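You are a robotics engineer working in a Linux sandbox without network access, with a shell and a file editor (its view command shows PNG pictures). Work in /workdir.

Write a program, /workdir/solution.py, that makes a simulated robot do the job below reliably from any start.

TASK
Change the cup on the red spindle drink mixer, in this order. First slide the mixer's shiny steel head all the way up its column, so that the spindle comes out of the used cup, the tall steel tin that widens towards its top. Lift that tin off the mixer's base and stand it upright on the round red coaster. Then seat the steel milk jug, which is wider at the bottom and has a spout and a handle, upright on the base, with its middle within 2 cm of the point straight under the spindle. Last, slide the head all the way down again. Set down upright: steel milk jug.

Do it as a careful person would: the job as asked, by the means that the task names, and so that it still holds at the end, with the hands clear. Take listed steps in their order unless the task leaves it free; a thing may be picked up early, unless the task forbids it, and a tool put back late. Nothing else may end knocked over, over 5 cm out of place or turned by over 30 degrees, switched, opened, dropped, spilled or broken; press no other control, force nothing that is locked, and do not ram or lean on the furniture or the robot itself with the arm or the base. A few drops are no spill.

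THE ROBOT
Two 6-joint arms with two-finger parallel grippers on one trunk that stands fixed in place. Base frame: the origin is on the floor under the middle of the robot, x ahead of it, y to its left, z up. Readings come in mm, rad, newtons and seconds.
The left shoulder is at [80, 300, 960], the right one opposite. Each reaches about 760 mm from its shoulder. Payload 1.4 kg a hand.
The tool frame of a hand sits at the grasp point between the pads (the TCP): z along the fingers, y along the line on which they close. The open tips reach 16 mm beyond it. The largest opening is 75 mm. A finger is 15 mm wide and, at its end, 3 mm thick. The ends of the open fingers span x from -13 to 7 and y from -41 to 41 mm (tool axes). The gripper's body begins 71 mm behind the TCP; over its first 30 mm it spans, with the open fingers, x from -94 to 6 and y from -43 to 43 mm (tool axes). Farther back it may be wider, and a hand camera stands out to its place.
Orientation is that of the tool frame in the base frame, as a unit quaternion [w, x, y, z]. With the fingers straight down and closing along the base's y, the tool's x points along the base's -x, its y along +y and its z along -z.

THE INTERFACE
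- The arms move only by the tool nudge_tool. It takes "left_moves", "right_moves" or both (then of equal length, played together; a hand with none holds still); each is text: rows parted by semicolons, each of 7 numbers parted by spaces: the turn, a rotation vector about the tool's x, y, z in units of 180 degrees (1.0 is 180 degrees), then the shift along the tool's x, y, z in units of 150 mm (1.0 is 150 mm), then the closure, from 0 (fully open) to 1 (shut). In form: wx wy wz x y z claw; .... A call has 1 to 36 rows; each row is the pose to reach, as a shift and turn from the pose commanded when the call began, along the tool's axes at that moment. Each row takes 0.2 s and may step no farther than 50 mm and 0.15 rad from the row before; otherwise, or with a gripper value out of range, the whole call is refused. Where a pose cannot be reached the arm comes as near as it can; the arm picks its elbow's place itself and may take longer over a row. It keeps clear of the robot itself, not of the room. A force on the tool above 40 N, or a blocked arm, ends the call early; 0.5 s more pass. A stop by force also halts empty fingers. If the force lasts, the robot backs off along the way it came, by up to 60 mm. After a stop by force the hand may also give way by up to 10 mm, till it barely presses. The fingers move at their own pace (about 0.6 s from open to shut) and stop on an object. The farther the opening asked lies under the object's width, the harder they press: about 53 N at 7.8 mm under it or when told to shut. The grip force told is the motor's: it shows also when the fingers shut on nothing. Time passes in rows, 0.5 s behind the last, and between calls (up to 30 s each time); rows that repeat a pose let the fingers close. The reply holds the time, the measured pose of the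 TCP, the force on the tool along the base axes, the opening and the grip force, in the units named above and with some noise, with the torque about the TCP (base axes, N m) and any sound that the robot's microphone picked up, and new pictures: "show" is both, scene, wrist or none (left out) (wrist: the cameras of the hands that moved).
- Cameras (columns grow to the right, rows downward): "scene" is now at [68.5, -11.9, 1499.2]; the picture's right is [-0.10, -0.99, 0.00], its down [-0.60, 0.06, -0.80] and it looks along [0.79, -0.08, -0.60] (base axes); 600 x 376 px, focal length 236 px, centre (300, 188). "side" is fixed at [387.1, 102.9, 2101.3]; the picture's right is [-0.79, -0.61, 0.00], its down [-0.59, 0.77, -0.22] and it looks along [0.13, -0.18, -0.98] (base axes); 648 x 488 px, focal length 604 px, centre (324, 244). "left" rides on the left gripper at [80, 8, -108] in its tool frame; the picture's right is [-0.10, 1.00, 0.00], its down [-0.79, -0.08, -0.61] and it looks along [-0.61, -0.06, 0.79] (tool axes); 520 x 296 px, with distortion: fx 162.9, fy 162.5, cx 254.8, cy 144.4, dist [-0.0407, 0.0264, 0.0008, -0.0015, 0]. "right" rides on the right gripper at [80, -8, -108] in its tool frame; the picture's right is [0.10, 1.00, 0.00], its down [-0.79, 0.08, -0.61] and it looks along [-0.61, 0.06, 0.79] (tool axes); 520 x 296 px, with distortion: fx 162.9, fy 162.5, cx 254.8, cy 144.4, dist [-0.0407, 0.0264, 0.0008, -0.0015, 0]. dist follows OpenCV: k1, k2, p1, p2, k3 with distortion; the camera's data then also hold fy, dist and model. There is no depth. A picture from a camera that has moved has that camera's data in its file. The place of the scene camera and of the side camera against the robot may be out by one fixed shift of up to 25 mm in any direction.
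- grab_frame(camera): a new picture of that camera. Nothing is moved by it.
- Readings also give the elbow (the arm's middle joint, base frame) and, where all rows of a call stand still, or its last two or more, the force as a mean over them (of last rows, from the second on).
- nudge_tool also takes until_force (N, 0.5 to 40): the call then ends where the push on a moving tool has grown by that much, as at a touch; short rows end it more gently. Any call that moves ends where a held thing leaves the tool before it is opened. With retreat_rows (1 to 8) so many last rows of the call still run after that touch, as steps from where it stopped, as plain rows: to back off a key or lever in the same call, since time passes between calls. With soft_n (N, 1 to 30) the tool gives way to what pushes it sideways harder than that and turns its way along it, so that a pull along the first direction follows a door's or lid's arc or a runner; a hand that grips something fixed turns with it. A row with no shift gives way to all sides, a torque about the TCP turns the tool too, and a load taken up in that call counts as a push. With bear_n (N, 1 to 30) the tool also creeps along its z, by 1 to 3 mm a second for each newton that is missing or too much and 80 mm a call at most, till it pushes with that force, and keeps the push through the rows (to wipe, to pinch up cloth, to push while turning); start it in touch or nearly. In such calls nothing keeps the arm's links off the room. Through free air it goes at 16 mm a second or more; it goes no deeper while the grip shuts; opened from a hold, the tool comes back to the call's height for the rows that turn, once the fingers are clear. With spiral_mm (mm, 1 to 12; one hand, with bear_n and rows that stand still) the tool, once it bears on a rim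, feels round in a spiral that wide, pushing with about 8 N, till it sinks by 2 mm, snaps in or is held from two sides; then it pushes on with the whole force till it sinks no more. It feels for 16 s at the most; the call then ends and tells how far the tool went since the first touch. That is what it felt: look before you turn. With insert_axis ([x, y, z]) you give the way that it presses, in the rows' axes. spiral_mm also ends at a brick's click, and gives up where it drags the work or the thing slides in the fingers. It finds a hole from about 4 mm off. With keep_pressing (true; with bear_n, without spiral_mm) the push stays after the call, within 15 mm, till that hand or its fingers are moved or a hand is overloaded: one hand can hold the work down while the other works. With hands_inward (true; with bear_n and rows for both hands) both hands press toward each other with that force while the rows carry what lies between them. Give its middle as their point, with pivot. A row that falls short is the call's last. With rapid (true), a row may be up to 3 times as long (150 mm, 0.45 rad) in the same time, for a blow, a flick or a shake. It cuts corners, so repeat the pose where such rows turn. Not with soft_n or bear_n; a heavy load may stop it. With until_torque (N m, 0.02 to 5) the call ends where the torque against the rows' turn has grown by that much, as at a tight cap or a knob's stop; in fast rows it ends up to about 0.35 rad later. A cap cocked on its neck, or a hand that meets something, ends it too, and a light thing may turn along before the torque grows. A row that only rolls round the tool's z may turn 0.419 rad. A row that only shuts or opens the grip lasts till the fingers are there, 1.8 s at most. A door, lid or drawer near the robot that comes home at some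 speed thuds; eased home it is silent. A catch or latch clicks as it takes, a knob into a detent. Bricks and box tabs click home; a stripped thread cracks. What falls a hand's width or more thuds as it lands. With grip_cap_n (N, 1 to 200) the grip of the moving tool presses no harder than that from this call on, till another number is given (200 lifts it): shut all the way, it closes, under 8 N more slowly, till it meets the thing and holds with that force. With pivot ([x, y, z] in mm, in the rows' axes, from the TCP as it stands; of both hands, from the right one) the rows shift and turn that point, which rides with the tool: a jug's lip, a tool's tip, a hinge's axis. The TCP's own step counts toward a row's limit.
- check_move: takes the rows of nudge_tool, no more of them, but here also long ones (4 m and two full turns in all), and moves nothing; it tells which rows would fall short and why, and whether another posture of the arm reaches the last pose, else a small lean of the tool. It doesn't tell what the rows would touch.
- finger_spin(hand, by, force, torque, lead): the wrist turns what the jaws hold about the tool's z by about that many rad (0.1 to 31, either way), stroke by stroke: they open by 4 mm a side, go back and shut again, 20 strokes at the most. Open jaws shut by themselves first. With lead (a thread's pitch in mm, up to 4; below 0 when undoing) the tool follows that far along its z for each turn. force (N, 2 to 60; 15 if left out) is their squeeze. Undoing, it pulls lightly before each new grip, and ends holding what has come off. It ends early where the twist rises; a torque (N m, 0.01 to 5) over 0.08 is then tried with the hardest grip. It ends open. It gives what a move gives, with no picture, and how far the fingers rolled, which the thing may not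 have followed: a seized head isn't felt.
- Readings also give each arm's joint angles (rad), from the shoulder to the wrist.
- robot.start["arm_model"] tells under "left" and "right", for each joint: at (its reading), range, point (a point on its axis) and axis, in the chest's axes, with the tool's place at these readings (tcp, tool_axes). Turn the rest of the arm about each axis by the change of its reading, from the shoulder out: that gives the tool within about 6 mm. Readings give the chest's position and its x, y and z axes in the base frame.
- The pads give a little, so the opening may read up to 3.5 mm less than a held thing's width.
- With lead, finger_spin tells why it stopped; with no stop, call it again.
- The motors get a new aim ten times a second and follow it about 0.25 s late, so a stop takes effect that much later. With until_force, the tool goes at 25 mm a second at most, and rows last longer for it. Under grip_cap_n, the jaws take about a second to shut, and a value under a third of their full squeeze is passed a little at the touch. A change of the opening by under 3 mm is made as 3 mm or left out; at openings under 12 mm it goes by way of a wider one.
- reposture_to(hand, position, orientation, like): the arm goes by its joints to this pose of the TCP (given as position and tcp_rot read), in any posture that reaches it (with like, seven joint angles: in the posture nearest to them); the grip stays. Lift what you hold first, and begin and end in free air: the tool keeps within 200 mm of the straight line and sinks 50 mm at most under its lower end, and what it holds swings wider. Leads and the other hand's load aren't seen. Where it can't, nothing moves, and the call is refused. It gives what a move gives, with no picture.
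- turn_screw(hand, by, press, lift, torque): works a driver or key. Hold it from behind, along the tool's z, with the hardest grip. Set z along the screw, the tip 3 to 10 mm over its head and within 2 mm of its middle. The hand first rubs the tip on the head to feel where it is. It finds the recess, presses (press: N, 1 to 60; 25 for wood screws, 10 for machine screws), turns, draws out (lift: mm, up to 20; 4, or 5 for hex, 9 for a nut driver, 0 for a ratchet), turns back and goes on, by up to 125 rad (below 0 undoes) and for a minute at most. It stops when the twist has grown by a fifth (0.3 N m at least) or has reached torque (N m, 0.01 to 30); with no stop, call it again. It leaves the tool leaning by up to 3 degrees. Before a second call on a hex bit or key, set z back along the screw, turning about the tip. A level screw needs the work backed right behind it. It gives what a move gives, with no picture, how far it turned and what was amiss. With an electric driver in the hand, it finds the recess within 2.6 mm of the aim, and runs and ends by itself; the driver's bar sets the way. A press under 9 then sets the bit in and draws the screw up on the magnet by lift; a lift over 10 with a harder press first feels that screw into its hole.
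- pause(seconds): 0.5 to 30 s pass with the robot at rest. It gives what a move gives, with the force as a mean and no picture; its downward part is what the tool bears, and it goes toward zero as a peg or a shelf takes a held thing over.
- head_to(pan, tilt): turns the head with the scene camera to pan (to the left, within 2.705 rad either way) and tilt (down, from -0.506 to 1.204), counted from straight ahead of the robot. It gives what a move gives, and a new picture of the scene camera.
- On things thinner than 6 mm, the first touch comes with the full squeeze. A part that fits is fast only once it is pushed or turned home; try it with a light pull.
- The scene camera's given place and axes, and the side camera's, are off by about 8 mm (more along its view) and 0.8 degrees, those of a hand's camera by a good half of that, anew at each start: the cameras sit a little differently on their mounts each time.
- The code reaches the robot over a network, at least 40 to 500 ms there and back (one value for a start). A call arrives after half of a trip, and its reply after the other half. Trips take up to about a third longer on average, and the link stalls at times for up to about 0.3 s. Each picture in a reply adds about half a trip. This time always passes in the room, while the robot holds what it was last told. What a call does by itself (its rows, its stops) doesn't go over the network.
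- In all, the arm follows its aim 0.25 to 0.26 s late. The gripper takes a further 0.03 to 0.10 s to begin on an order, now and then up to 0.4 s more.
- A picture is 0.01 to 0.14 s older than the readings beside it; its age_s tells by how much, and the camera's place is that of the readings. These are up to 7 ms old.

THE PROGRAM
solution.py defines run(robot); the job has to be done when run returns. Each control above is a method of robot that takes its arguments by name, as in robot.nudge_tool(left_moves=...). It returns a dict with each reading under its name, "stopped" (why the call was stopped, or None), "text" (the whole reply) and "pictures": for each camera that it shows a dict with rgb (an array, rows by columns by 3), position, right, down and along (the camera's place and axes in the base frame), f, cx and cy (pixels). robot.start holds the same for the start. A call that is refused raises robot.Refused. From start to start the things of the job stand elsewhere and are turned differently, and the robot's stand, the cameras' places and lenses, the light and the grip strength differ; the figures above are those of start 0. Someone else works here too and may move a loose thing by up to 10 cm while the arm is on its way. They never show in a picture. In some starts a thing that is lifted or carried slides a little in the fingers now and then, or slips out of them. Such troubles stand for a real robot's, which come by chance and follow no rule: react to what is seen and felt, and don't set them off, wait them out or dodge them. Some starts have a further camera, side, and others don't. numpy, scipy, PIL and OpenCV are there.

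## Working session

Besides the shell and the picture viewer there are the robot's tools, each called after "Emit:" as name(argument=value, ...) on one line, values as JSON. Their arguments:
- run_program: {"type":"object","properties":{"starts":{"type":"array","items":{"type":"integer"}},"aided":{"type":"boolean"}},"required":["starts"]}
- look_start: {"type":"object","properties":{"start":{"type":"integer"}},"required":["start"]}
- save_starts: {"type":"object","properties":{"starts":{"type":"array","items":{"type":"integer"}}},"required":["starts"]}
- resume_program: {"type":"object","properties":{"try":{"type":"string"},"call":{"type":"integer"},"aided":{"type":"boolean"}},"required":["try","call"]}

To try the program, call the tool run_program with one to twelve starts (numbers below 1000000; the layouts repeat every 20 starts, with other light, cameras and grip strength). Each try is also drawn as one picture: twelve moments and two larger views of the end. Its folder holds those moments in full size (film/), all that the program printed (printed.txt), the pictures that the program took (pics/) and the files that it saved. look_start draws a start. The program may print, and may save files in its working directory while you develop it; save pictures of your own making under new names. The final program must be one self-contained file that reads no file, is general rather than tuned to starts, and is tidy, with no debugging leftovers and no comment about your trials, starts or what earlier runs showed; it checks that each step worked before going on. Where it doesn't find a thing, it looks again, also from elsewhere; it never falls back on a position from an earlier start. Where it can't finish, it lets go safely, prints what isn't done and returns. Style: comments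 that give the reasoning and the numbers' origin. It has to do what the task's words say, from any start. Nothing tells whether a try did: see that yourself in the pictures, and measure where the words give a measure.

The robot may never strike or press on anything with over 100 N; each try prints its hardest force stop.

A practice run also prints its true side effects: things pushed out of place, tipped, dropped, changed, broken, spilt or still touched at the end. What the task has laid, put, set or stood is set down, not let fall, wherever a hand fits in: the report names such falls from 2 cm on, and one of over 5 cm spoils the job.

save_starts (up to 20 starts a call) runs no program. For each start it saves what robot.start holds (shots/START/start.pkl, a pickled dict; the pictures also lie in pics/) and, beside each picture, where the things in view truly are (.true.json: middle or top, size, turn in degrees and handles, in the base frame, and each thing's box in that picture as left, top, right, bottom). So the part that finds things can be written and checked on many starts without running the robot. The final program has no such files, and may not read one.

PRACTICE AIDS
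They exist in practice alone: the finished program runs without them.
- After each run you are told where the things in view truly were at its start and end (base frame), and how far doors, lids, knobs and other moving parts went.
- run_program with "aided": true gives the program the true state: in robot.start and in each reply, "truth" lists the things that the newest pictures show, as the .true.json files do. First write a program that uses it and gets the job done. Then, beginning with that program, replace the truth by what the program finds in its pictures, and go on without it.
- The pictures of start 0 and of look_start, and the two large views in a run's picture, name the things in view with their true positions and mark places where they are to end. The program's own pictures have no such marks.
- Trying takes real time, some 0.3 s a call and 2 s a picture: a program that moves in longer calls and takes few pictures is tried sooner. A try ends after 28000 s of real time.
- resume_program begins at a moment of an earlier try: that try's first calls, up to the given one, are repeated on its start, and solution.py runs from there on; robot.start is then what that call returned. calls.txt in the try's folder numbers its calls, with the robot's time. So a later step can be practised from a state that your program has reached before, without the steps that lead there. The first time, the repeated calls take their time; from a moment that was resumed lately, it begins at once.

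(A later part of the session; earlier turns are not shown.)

```bash
cd /workdir; ls; ls src dev; wc -l src/*.py
```

```text
__pycache__
dev
pics
runs
shots
solution.py
src
start0
dev:
a.png
a1.py
a2.py
a3.py
a4.py
a5.py
a6.py
a7.py
b.png
b1.py
b2.py
b3.py
b4.py
build.sh
c.png
cache.pkl
cache.py
calib.py
calib2.py
cam.py
data.py
draw.py
e1.py
e2.py
e3.py
e4.py
e5.py
e6.py
e7.py
e7a.py
g.py
g2.py
kin.py
lib0.py
log.py
m0.png
m1.png
m2.png
m3.png
mont.py
r.py
shifts.pkl
src_ctx2
t1.py
t2.py
t3.py
t4.py
t5.py
t6.py
tab.py
view.py
vp.py
z.py

src:
10_base.py
20_view.py
30_shapes.py
40_arm.py
50_bench.py
60_plan.py
70_lookout.py
75_steps.py
79_job.py
   69 src/10_base.py
  131 src/20_view.py
  212 src/30_shapes.py
  265 src/40_arm.py
  179 src/50_bench.py
  214 src/60_plan.py
  125 src/70_lookout.py
  211 src/75_steps.py
   89 src/79_job.py
 1495 total
```

```bash
cd /workdir; cat src/10_base.py src/20_view.py
```

```text
import copy

import cv2
import numpy as np
from scipy.optimize import least_squares
from scipy.sparse import coo_matrix
from scipy.sparse.csgraph import dijkstra
from scipy.spatial.transform import Rotation

UP = np.array([0.0, 0.0, 1.0])


def unit(v):
    v = np.asarray(v, float)
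    return v / np.linalg.norm(v, axis=-1, keepdims=True)


def turn(rotvec):
    return Rotation.from_rotvec(rotvec).as_matrix()


def turn_between(a, b):
    """Rotation vector (base axes) that takes orientation a to b."""
    return Rotation.from_matrix(b @ a.T).as_rotvec()


def heading(degrees):
    """Level unit vector, counted from straight ahead to the left."""
    a = np.radians(degrees)
    return np.stack([np.cos(a), np.sin(a), 0 * a], -1)


def spin(degrees):
    """Rotation about the plumb line; for an array of angles, one each."""
    return turn(np.radians(degrees)[..., None] * UP)


def flat(v):
    """Level length of a vector."""
    return np.hypot(v[..., 0], v[..., 1])


def bearing(v):
    return np.degrees(np.arctan2(v[..., 1], v[..., 0]))


def wrap(degrees):
    return (degrees + 180) % 360 - 180


def attitude(yaw, pitch, roll=0.0):
    """Tool axes for fingers that point along yaw and pitch degrees down.

    With no roll they close level and the hand's camera hangs underneath.
    """
    z = np.cos(np.radians(pitch)) * heading(yaw) - np.sin(np.radians(pitch)) * UP
    y = heading(yaw + 90)
    return np.column_stack([np.cross(y, z), y, z]) @ turn(UP * np.radians(roll))


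def grid(*axes):
    """All combinations of the given values, one a row."""
    return np.stack(np.meshgrid(*axes, indexing="ij"), -1).reshape(-1, len(axes)).astype(float)


def span(half, step):
    n = int(round(half / step))
    return np.arange(-n, n + 1) * float(step)


class View:
    """A picture with its camera, and the picture's edges."""

    def __init__(self, picture):
        self.rgb = np.ascontiguousarray(picture["rgb"], np.uint8)
        self.eye = np.array(picture["position"], float)
        self.axes = np.array([picture[k] for k in ("right", "down", "along")], float)
        self.f = np.array([picture["f"], picture.get("fy", picture["f"])], float)
        # The camera's data count from the picture's corner, arrays from the first pixel's middle.
        self.centre = np.array([picture["cx"], picture["cy"]], float) - 0.5
        self.dist = np.array(picture.get("dist", np.zeros(5)), float)
        self.hidden = np.zeros(self.rgb.shape[:2], np.uint8)
        self._fields = {}

    def project(self, points):
        """Pixels of points; those behind or far beside the camera land off the picture."""
        c = (points - self.eye) @ self.axes.T
        depth = np.maximum(c[..., 2], 1e-3)
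        x, y = np.clip(c[..., 0] / depth, -3, 3), np.clip(c[..., 1] / depth, -3, 3)
        if self.dist.any():
            k1, k2, p1, p2, k3 = self.dist
            rr = x * x + y * y
            gain = 1 + rr * (k1 + rr * (k2 + rr * k3))
            x, y = (x * gain + 2 * p1 * x * y + p2 * (rr + 2 * x * x),
                    y * gain + p1 * (rr + 2 * y * y) + 2 * p2 * x * y)
        return np.stack([x, y], -1) * self.f + self.centre

    def rays(self, pixels):
        slopes = ((np.asarray(pixels, float) - self.centre) / self.f).reshape(-1, 1, 2)
        slopes = cv2.undistortPoints(slopes, np.eye(3), self.dist)[:, 0]
        return np.column_stack([slopes, np.ones(len(slopes))]) @ self.axes

    def sample(self, image, pixels):
        """Values of an image of the picture's size at pixels; zero off it."""
        listed = pixels.reshape(-1, 2).astype(np.float32)
        rows = np.pad(listed, ((0, -len(listed) % 1024), (0, 0))).reshape(-1, 1024, 2)
        values = cv2.remap(image, rows, None, cv2.INTER_LINEAR)
        values = values.reshape((-1,) + image.shape[2:])[:len(listed)]
        return values.reshape(pixels.shape[:-1] + image.shape[2:])

    def without(self, *clouds):
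        """This view with the hull of each cloud of points left out."""
        view = copy.copy(self)
        mask = np.zeros_like(self.hidden)
        for cloud in clouds:
            cv2.fillConvexPoly(mask, cv2.convexHull(self.project(cloud).astype(np.int32)), 1)
        view.hidden, view._fields = self.hidden | cv2.dilate(mask, np.ones((7, 7), np.uint8)), {}
        return view

    def edges(self, blur):
        """Edge direction as a doubled angle (cos, sin), of length 1 on any clear edge.

        Steel mirrors its surroundings, so neither the sign nor the size of
        the contrast along its outline is known; only the direction counts.
        """
        if ("edge", blur) not in self._fields:
            smooth = cv2.GaussianBlur(self.rgb.astype(np.float32), (0, 0), 0.7)
            gx = cv2.Sobel(smooth, cv2.CV_32F, 1, 0) / 8
            gy = cv2.Sobel(smooth, cv2.CV_32F, 0, 1) / 8
            xx, yy, xy = (gx * gx).mean(2), (gy * gy).mean(2), (gx * gy).mean(2)
            # Slopes under 3 grey levels a pixel are grain and the stone's mottle.
            scale = cv2.dilate(xx + yy, np.ones((3, 3))) + 3.0 ** 2
            field = np.dstack([xx - yy, 2 * xy]) / scale[..., None]
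            field[self.hidden > 0] = 0
            self._fields["edge", blur] = cv2.GaussianBlur(field, (0, 0), blur) if blur else field
        return self._fields["edge", blur]

    def redness(self):
        """1 on red paint, 0 on all else: under warm light the stone's (R-G)/(R+G) stays below 0.2."""
        red, green, blue = np.moveaxis(cv2.GaussianBlur(self.rgb.astype(np.float32), (0, 0), 0.7), -1, 0)
        other = np.maximum(green, blue)
        return np.clip(((red - other) / (red + other + 10) - 0.2) / 0.15, 0, 1)

    def red_slopes(self, blur):
        """Which way it gets redder; of length 1 on the border of red paint."""
        if ("red", blur) not in self._fields:
            red = cv2.GaussianBlur(self.redness(), (0, 0), 1.0 + blur)
            field = np.dstack([cv2.Sobel(red, cv2.CV_32F, 1, 0), cv2.Sobel(red, cv2.CV_32F, 0, 1)])
            field[self.hidden > 0] = 0
            self._fields["red", blur] = field * np.float32((1.0 + blur) * 3.1 / 8)
        return self._fields["red", blur]

    def match(self, points, tangents, blur=0, red=False):
        """For each outline point: 1 on an edge that runs with it, -1 on one across it.

        With red, half of that goes by whether red lies to the tangent's left.
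        Also tells which of the points are in sight.
        """
        pixels = self.project(points)
        d = self.project(points + tangents) - pixels
        dx, dy = np.moveaxis(d / (np.linalg.norm(d, axis=-1, keepdims=True) + 1e-9), -1, 0)
        e = self.sample(self.edges(blur), pixels)
        score = e[..., 0] * (dy * dy - dx * dx) - e[..., 1] * 2 * dx * dy
        if red:
            e = self.sample(self.red_slopes(blur), pixels)
            score = (score + e[..., 0] * dy - e[..., 1] * dx) / 2
        return score, self.sample(1 - self.hidden, pixels)

    def room_turn(self, guesses):
        """Rotation vector of the room's axes as this camera has them.

        Walls, tiles and furniture are plumb and square, so most straight
        edges run along one of three axes. Gives None unless 150 pixels of
        edge bear the answer out on two axes (two fix a rotation).
        """
        grey = cv2.GaussianBlur(cv2.cvtColor(self.rgb, cv2.COLOR_RGB2GRAY), (0, 0), 0.8)
        lines = cv2.createLineSegmentDetector(scale=1.0).detect(grey)[0]
        if lines is None:
            return None
        a, b = lines[:, 0, :2], lines[:, 0, 2:]
        length = np.linalg.norm(a - b, axis=1)
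        keep = (length > 12) & (self.sample(self.hidden, (a + b) / 2) == 0)
        if keep.sum() < 10:
            return None
        a, b, length = self.rays(a[keep]), self.rays(b[keep]), length[keep]
        normal, middle = unit(np.cross(a, b)), unit(a + b)

        def misfit(rotvec):
            room = turn(rotvec)
            return np.abs(normal @ room) / np.sqrt(1.02 - (middle @ room) ** 2)

        votes = (np.exp(-(misfit(guesses).min(-1) / 0.035) ** 2) * length).sum(-1)
        best = guesses[np.argmax(votes)]
        for width in (0.03, 0.02):
            best = least_squares(lambda w: misfit(w).min(-1) * np.sqrt(length / 20), best,
                                 loss="arctan", f_scale=width).x
        off = misfit(best)
        support = [length[(off.min(1) < 0.025) & (off.argmin(1) == k)].sum() for k in range(3)]
        return best if sorted(support)[1] > 150 else None
```

```bash
cd /workdir; cat src/30_shapes.py src/40_arm.py
```

```text
class Shape:
    """A thing known by its outline. Sizes are in mm, measured in pictures against known places."""

    red = False

    def __init__(self, name):
        self.name = name

    def outline(self, eye):
        """Points, tangents and weights of the outline, for eyes (rows) in the thing's own axes."""
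        raise NotImplementedError

    def fit(self, view, places, turns, blur=0):
        """How well the outline lies on the picture's edges, for each place and rotation matrix.

        A whole outline weighs about 100. Chance edges give up to 0.1, so that
        is taken off; what is hidden or off the picture counts for nothing.
        """
        turns = np.broadcast_to(turns, (len(places), 3, 3))
        scores = []
        for k in range(0, len(places), 4000):  # in batches, to bound the memory
            place, back = places[k:k + 4000], turns[k:k + 4000].swapaxes(1, 2)
            points, tangents, weights = self.outline(np.einsum("nij,nj->ni", back, view.eye - place))
            match, seen = view.match(points @ back + place[:, None], tangents @ back, blur, self.red)
            scores.append(((match - 0.1 * seen) * weights).sum(-1) / 100)
        return np.concatenate(scores)


def joined(eye, *parts):
    """One outline from parts, each (points, tangents, the part's weight in all)."""
    points = [np.broadcast_to(p, (len(eye),) + p.shape[-2:]) for p, _, _ in parts]
    tangents = [np.broadcast_to(t, p.shape) for p, (_, t, _) in zip(points, parts)]
    weights = [np.broadcast_to(w / p.shape[1], p.shape[:2]) for p, (_, _, w) in zip(points, parts)]
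    return np.concatenate(points, 1), np.concatenate(tangents, 1), np.concatenate(weights, 1)


def facing(eye, radius):
    """The eyes' bearing from an upright axis, and half the arc that they see of a circle round it."""
    distance = np.hypot(eye[:, 0:1], eye[:, 1:2])
    half = np.degrees(np.arccos(np.clip(radius / distance, -0.95, 0.95)))
    return np.degrees(np.arctan2(eye[:, 1:2], eye[:, 0:1])), half


def flanks(eye, low, high, weight):
    """The two sides of an upright cone between two (radius, height)."""
    slope = (high[0] - low[0]) / (high[1] - low[1])
    toward, half = facing(eye, low[0] + slope * (eye[:, 2:] - low[1]))
    radius, z = np.linspace(low, high, 18)[1:-1].T[..., None]
    return [(radius * out + z * UP, out * slope + UP, weight / 2)
            for out in (heading(toward - half), heading(toward + half))]


def wire(corners, weight, count=16):
    """Points along a bent line."""
    corners = np.asarray(corners, float)
    at = np.linspace(0, len(corners) - 1, count + 2)[1:-1]
    steps = np.diff(corners, axis=0)[at.astype(int)]
    return corners[at.astype(int)] + steps * (at % 1)[:, None], unit(steps), weight


def tube(eye, line, radius):
    """The two sides of a round bar along a line (points, tangents, weight)."""
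    points, tangents, weight = line
    aside = radius * unit(np.cross(points - eye[:, None], tangents))
    return [(points + aside, tangents, weight / 2), (points - aside, tangents, weight / 2)]


class Vessel(Shape):
    """An open cone; it is placed by the middle of its foot."""

    def __init__(self, name, foot, rim, height, weight):
        super().__init__(name)
        self.foot, self.rim, self.height, self.weight = foot, rim, height, weight
        self.reach = max(foot, rim)

    def radius(self, z):
        return self.foot + (self.rim - self.foot) * z / self.height

    def lip(self, around):
        return self.rim * heading(around) + self.height * UP

    def hull(self):
        around = np.arange(0, 360, 20)
        return np.vstack([self.lip(around), self.foot * heading(around)])

    def parts(self, eye, flank_weight=40):
        toward, half = facing(eye, self.radius(eye[:, 2:]))
        # From below the rim its far half is hidden; the near half then counts twice.
        around = toward + np.where(eye[:, 2:] > self.height, 180.0, half) * (np.arange(40) - 19.5) / 20
        foot = toward + half * np.linspace(-0.9, 0.9, 16)
        return [(self.lip(around), self.lip(around + 1) - self.lip(around - 1), 100 - 1.5 * flank_weight),
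                (self.foot * heading(foot), heading(foot + 90), flank_weight / 2),
                *flanks(eye, (self.foot, 0), (self.rim, self.height), flank_weight)]

    def outline(self, eye):
        return joined(eye, *self.parts(eye))


class Jug(Vessel):
    """Its handle, a bent strap, points along its own x; its spout the other way."""

    HANDLE = np.array([(37, 0, 97), (56, 0, 96), (71, 0, 84), (75, 0, 72), (67, 0, 47), (57, 0, 38), (43, 0, 29)])
    STRAP, SPOUT, SPOUT_ARC = 10.0, 10.0, 48.0
    MIDDLE = 16.0  # from the body's axis to the middle of the whole, handle included

    def __init__(self, name, **sizes):
        super().__init__(name, **sizes)
        self.body = Vessel(name, **sizes)  # to search with while its yaw is unknown

    def lip(self, around):
        out = self.rim + self.SPOUT * np.maximum(1 - np.abs(wrap(around - 180)) / self.SPOUT_ARC, 0) ** 2
        return out[..., None] * heading(around) + self.height * UP

    def outline(self, eye):
        points, tangents, _ = wire(self.HANDLE, 0)
        points = np.vstack([points + (0, self.STRAP, 0), points - (0, self.STRAP, 0)])
        # The handle counts only against the background: before the body, mirror images mimic it.
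        sight = eye[:, None] - points
        along = -(points[:, :2] * sight[..., :2]).sum(-1) / flat(sight) ** 2
        low, high = ((z - points[:, 2]) / (sight[..., 2] + 1e-6) for z in (0, self.height))
        nearest = points + np.clip(along, np.minimum(low, high), np.maximum(low, high))[..., None] * sight
        clear = flat(nearest) > self.radius(nearest[..., 2]) + 2
        # The flanks mirror the counter and often vanish against it, so they count for less.
        return joined(eye, *self.parts(eye, 28), (points, np.tile(tangents, (2, 1)), 25 * clear))


class Coaster(Shape):
    """Placed by the middle of its top. A light ring parts its red into a disc and a border."""

    red = True
    RADIUS, DISC, THICK = 50.0, 39.5, 5.0

    def outline(self, eye):
        around = np.arange(0, 360, 10)
        return joined(eye, *[(r * heading(around), heading(around + 90), 50) for r in (self.DISC, self.RADIUS - 1)])


class Mixer(Shape):
    """The red base and column, placed by the seat: the base's top under the spindle."""

    red = True
    BASE = (-70, 138), (-79, 79), (-20, 0)
    COLUMN = (80, 132), (-32, 32), (-8, 237)
    ROUND = 8.5

    def outline(self, eye):
        parts = []
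        for box in (self.BASE, self.COLUMN):
            box = np.array(box) + (self.ROUND, -self.ROUND)
            for axis, i, j in grid(range(3), (0, 1), (0, 1)).astype(int):
                along, a, b = np.roll(np.eye(3), -axis, 0)
                ends = box[axis][:, None] * along + (a @ box[:, i]) * a + (b @ box[:, j]) * b
                points, _, length = wire(ends, np.ptp(box[axis]) / 13, 8)
                # An edge is on the outline where the eye sees just one of its two faces.
                one, two = ((eye - points[0]) @ face > 0 for face in (a * (2 * i - 1), b * (2 * j - 1)))
                way = (one.astype(float) - two)[:, None, None] * (2 * i - 1) * (2 * j - 1) * along
                if way.any():
                    out = np.cross(way, eye[:, None] - points)
                    out /= np.linalg.norm(out, axis=-1, keepdims=True) + 1e-9
                    parts.append((points + self.ROUND * out, way, length * (one != two)[:, None]))
        return joined(eye, *parts)


class Head(Shape):
    """The mixer's steel head with its handle, placed by the seat plus its lift."""

    PROFILE = [(22, 240), (44, 262), (44, 342), (20, 365)]  # radius and height
    BAR = np.array([-70.0, 0.0, 300.0])
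    BAR_HALF = 30
    TIP = 56.0  # the spindle's end
    TRAVEL = 120.0

    def outline(self, eye):
        parts = []
        for low, high in zip(self.PROFILE, self.PROFILE[1:]):
            parts += flanks(eye, low, high, np.hypot(*np.subtract(high, low)) / 2)
        bar = wire([self.BAR - (0, self.BAR_HALF, 0), self.BAR + (0, self.BAR_HALF, 0)], 30)
        return joined(eye, *parts, *tube(eye, bar, 6))


def sight_axes(view, point):
    """Axes along the line of sight, across it and up: a picture is least sure along the first."""
    along = unit(point - view.eye)
    across = unit(np.cross(UP, along))
    return np.array([along, across, np.cross(along, across)])


def climb(score, start, steps, rounds=4):
    """The best parameters near start: a pattern search that halves its steps."""
    best, steps = np.array(start, float), np.array(steps, float)
    pattern = grid(*[(0, -1, 1) if step else (0,) for step in steps])
    for _ in range(rounds):
        for _ in range(12):
            values = score(best + pattern * steps)
            k = int(np.argmax(values))
            best = best + pattern[k] * steps
            if k == 0:
                break
        steps = steps / 2
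    return best, float(values[k])


def search(score, guesses, steps, blur=1.5, starts=6):
    """The best parameters and their score: the guesses are ranked on blurred edges, then refined."""
    order = np.argsort(-score(guesses, blur))
    picks = []
    for k in order[:300]:
        if len(picks) < starts and all((np.abs(guesses[k] - p) > 2.5 * np.array(steps)).any() for p in picks):
            picks.append(guesses[k])
    return max((climb(lambda x: score(x, 0), pick, steps, 3) for pick in picks), key=lambda found: found[1])


class Trouble(Exception):
    """A step did not work; the text says what was seen or felt."""


class Link:
    """The robot's controls, and the newest readings that came back."""

    def __init__(self, robot):
        self.robot = robot
        self.readings = dict(robot.start)

    def call(self, control, **arguments):
        try:
            reply = getattr(self.robot, control)(**arguments)
        except self.robot.Refused as refusal:
            raise Trouble(f"{control} was refused: {refusal}") from None
        self.readings.update(reply)
        return reply

    def picture(self, camera):
        return self.robot.grab_frame(camera=camera)["pictures"][camera]


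class Chain:
    """Kinematics of one arm, in the poses that its readings give."""

    JOINTS = [0, 1, 3, 4, 5, 6]  # the third reading belongs to no joint
    STIFFNESS = np.array([80, 80, 80, 10, 10, 10]) * 1000.0  # N mm/rad, from lag against load

    def __init__(self, model, chest):
        self.rest = np.array(model["at"])[self.JOINTS]
        self.low, self.high = np.array(model["range"])[self.JOINTS].T
        self.points = np.array(model["point"])[self.JOINTS] + chest
        self.axes = unit(np.array(model["axis"])[self.JOINTS])
        self.tcp = np.array(model["tcp"]) + chest
        self.tool = Rotation.from_matrix(np.array(model["tool_axes"]).T).as_matrix()

    def forward(self, q):
        """Place and axes of the tool, and the Jacobian (shift above turn)."""
        rot, shift, points, axes = np.eye(3), np.zeros(3), [], []
        for point, axis, joint in zip(self.points, self.axes, turn(self.axes * (q - self.rest)[:, None])):
            points.append(rot @ point + shift)
            axes.append(rot @ axis)
            shift = shift + rot @ (point - joint @ point)
            rot = rot @ joint
        tcp = rot @ self.tcp + shift
        return tcp, rot @ self.tool, np.vstack([np.cross(axes, tcp - points).T, np.transpose(axes)])

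    def inverse(self, place, axes, q):
        """Joint angles near q for a pose, and by how many mm they miss it."""
        weights = np.array([1, 1, 1, 200, 200, 200])  # a turn counts as at a lever of 200 mm
        for _ in range(40):
            tcp, tool, jacobian = self.forward(q)
            miss = np.r_[place - tcp, turn_between(tool, axes)] * weights
            if np.linalg.norm(miss) < 0.1:
                break
            jacobian = jacobian * weights[:, None]
            step = np.linalg.solve(jacobian.T @ jacobian + 100 * np.eye(6), jacobian.T @ miss)
            q = np.clip(q + step * min(1, 0.3 / (np.abs(step).max() + 1e-9)), self.low, self.high)
        return q, float(np.linalg.norm(miss))

    def leading(self, place, axes, force, q):
        """The command under which the soft joints rest at this pose and give this force."""
        if not np.any(force):
            return place, axes
        q, _ = self.inverse(place, axes, q)
        tcp, tool, jacobian = self.forward(q)
        ahead, turned, _ = self.forward(q + jacobian[:3].T @ force / self.STIFFNESS)
        return place + ahead - tcp, turned @ tool.T @ axes


class Arm:
    """One arm. It takes and gives poses as the bench has them: the readings, set right by its camera.

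    The readings are out by up to 6 degrees, taken as a bend at the wrist,
    and by a shift. Both change with the posture, so each look renews them.
    """

    WRIST = np.array([-44.0, 0.0, -240.0])  # the wrist's pitch joint in tool axes
    STRETCH = 516.0  # upper arm and forearm
    WIDEST = 75.0
    CRUISE = 1110.0  # at this height the fingers pass 40 mm over the tin on the base

    def __init__(self, link, name):
        self.link, self.name = link, name
        self.side = 1 if name == "left" else -1
        self.chain = Chain(link.readings["arm_model"][name], np.array(link.readings["chest position"]))
        self.shoulder = self.chain.points[0]
        self.bend, self.shift = np.zeros(3), np.zeros(3)
        self.sighted = False
        self.command = self.read()
        self.trim = np.zeros(6)
        self.claw = 0.0
        self.load = 0.0

    def reading(self, what):
        return self.link.readings[f"{self.name}_{what}"]

    def joints(self):
        return np.array(self.reading("joint angles"))[Chain.JOINTS]

    def read(self):
        w, *xyz = self.reading("tcp_rot")
        return np.array(self.reading("position"), float), Rotation.from_quat([*xyz, w]).as_matrix()

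    def swing(self, wrist):
        """The arm's own axes: the base's, turned with the shoulder."""
        return spin(bearing(wrist - self.shoulder))

    def bent(self, place, axes, sign):
        wrist = place + axes @ self.WRIST
        axes = turn(sign * self.swing(wrist) @ self.bend) @ axes
        return wrist - axes @ self.WRIST, axes

    def pose(self):
        place, axes = self.bent(*self.read(), 1)
        return place - self.shift, axes

    def as_read(self, place, axes):
        return self.bent(place + self.shift, axes, -1)

    def extension(self, place, axes):
        """For poses as read: from the shoulder's joint to the wrist's, and the sine of the wrist's turn aside.

        The lengths are those of the arm model.
        """
        knuckle = place + axes @ np.array([-44.0, 0.0, -166.0]) - self.shoulder
        across = unit(np.cross(UP, knuckle))
        aside = (axes[..., 2] * across).sum(-1, keepdims=True)
        wrist = knuckle - 74 * unit(axes[..., 2] - aside * across) - 20 * np.cross(across, UP) - 41 * UP
        return wrist, aside[..., 0]

    def reaches(self, place, axes, spare=12):
        """Whether poses (any number) are in reach, with some mm to spare and the wrist 40 degrees aside at most."""
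        wrist, aside = self.extension(*self.as_read(place, axes))
        return (np.linalg.norm(wrist, axis=-1) < self.STRETCH - spare) & (np.abs(aside) < np.sin(np.radians(40)))

    def play(self, commands):
        """One call through these commanded poses."""
        place, axes = self.command
        rows = []
        for p, a in commands:
            # A row out of reach would end the call and leave the commanded pose unknown.
            wrist, _ = self.extension(p, a)
            p = p - max(np.linalg.norm(wrist) - self.STRETCH + 3, 0) * unit(wrist)
            rows.append(np.r_[axes.T @ turn_between(axes, a) / np.pi, axes.T @ (p - place) / 150, self.claw])
        text = ";".join(" ".join(f"{v:.5f}" for v in row) for row in rows)
        reply = self.link.call("nudge_tool", **{f"{self.name}_moves": text})
        self.command = p, a
        if reply["stopped"] or "out of reach" in reply["text"]:
            self.command, self.trim = self.read(), np.zeros(6)
            raise Trouble(f"the {self.name} arm was stopped: {reply['stopped'] or 'out of reach'}")

    def aim(self, place, axes):
        """The command for a pose, allowing for the load and the lag last seen."""
        place, axes = self.chain.leading(*self.as_read(place, axes), self.load * UP, self.joints())
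        return place + self.trim[:3], turn(self.trim[3:]) @ axes

    def glide(self, commands, speed):
        """Straight on from command to command at a speed in mm/s, then a row at rest."""
        rows, (p0, a0) = [], self.command
        for p1, a1 in commands:
            w = turn_between(a0, a1)
            # A row takes 0.2 s; turns go at 1 rad for each 300 mm.
            n = int(max(np.linalg.norm(p1 - p0), 300 * np.linalg.norm(w)) / (0.2 * speed)) + 1
            rows += [(p0 + f * (p1 - p0), turn(f * w) @ a0) for f in np.arange(1, n + 1) / n]
            p0, a0 = p1, a1
        rows.append((p0, a0))
        for k in range(0, len(rows), 36):
            self.play(rows[k:k + 36])

    def move(self, *poses, speed=160, within=None):
        """Go through poses; with within (mm), take up the joints' lag at the last."""
        self.glide([self.aim(*pose) for pose in poses], speed)
        if within is None:
            return
        for tries_left in range(4, -1, -1):
            place, axes = self.pose()
            miss = np.r_[poses[-1][0] - place, turn_between(axes, poses[-1][1])]
            off = np.linalg.norm(miss[:3])
            # Friction leaves the hand up to 25 mm off; what a few trims don't mend is an obstacle.
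            if off > within + (8, 12, 16, 24, 32)[tries_left]:
                raise Trouble(f"the {self.name} hand is held up {off:.0f} mm from its aim")
            if not tries_left or (off < within and np.linalg.norm(miss[3:]) < 0.02):
                return
            limit = np.array([25, 25, 25, 0.1, 0.1, 0.1])
            self.trim = np.clip(self.trim + miss, -limit, limit)
            self.glide([self.aim(*poses[-1])], 60)

    def travel(self, *poses, **options):
        """A long move; the lag of the last one says nothing about it."""
        self.trim = np.zeros(6)
        self.move(*poses, **options)

    def park(self):
        """Beside the trunk, out of the head's view."""
        self.spread(self.WIDEST)
        self.travel((np.array([300.0, 380 * self.side, self.CRUISE]), attitude(20 * self.side, 55)))

    def face(self, place, yaw):
        """A look at a place from before and above, as near as shows the mixer's whole base."""
        for back in range(170, 330, 10):
            pose = (place - back * heading(yaw)) * (1, 1, 0) + self.CRUISE * UP, attitude(yaw, 50)
            if self.reaches(*pose):
                break
        self.spread(self.WIDEST)
        self.travel(pose)
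        return self.look()

    def relax(self):
        """Command the pose that the hand has, so that it presses on nothing."""
        self.load, self.trim = 0.0, np.zeros(6)
        self.glide([self.read()], 100)

    def spread(self, opening):
        """The fingers go to this opening with the next move."""
        self.claw = max(1 - opening / self.WIDEST, 0)

    def grip(self, opening):
        """Open or shut at rest; gives the opening that results."""
        self.spread(opening)
        try:
            self.play([self.command] * 4)
        except Trouble:
            # A thing that settles between the pads can be taken for one that has left them.
            self.play([self.command] * 4)
        return self.reading("opening")

    def look(self, holding=None):
        """A picture from the hand. The room's plumb and level edges in it tell the hand's bend.

        Holding gives points round a held thing, in tool axes, whose edges must not count in that.
        """
        view = View(self.link.picture(self.name))
        place, axes = self.read()
        # The hand hides part of its own picture: two wedge fingers and the body behind them.
        gap = self.reading("opening") / 2
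        parts = [grid((-94, 8), (-55, 55), (-130, -60))]
        for side in (-1, 1):
            parts.append(np.vstack([grid((-13, 7), (side * gap, side * (gap + 3)), (16,)),
                                    grid((-88, 7), (side * gap, side * (gap + 28)), (-60,))]))
        view = view.without(*[place + part @ axes.T for part in parts])
        room = view if holding is None else view.without(place + holding @ axes.T)
        wrist = place + axes @ self.WRIST
        swing = self.swing(wrist)
        found = room.room_turn(-(self.bend + np.radians(grid(*[span(6, 2)] * 3))) @ swing.T)
        if found is not None and np.linalg.norm(found) < np.radians(12):
            self.bend = -swing.T @ found
        bend = turn(swing @ self.bend)
        view.eye, view.axes = wrist + bend @ (view.eye - wrist) - self.shift, view.axes @ bend.T
        return view

    def correct(self, view, shift):
        """Things showed this far from where the bench has them: that is the arm's own error."""
        self.shift, self.sighted = self.shift + shift, True
        view.eye = view.eye - shift

    def hulls(self):
        """Points round the hand and round the forearm."""
        place, axes = self.pose()
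        cube = grid(*[(-45, 45)] * 3)
        hand = np.vstack([grid((-13, 7), (-20, 20), (16,)), grid((-94, 100), (-45, 45), (-71, -130)), self.WRIST + cube])
        return place + hand @ axes.T, np.vstack([place + axes @ self.WRIST + cube, self.reading("elbow") + cube])
```

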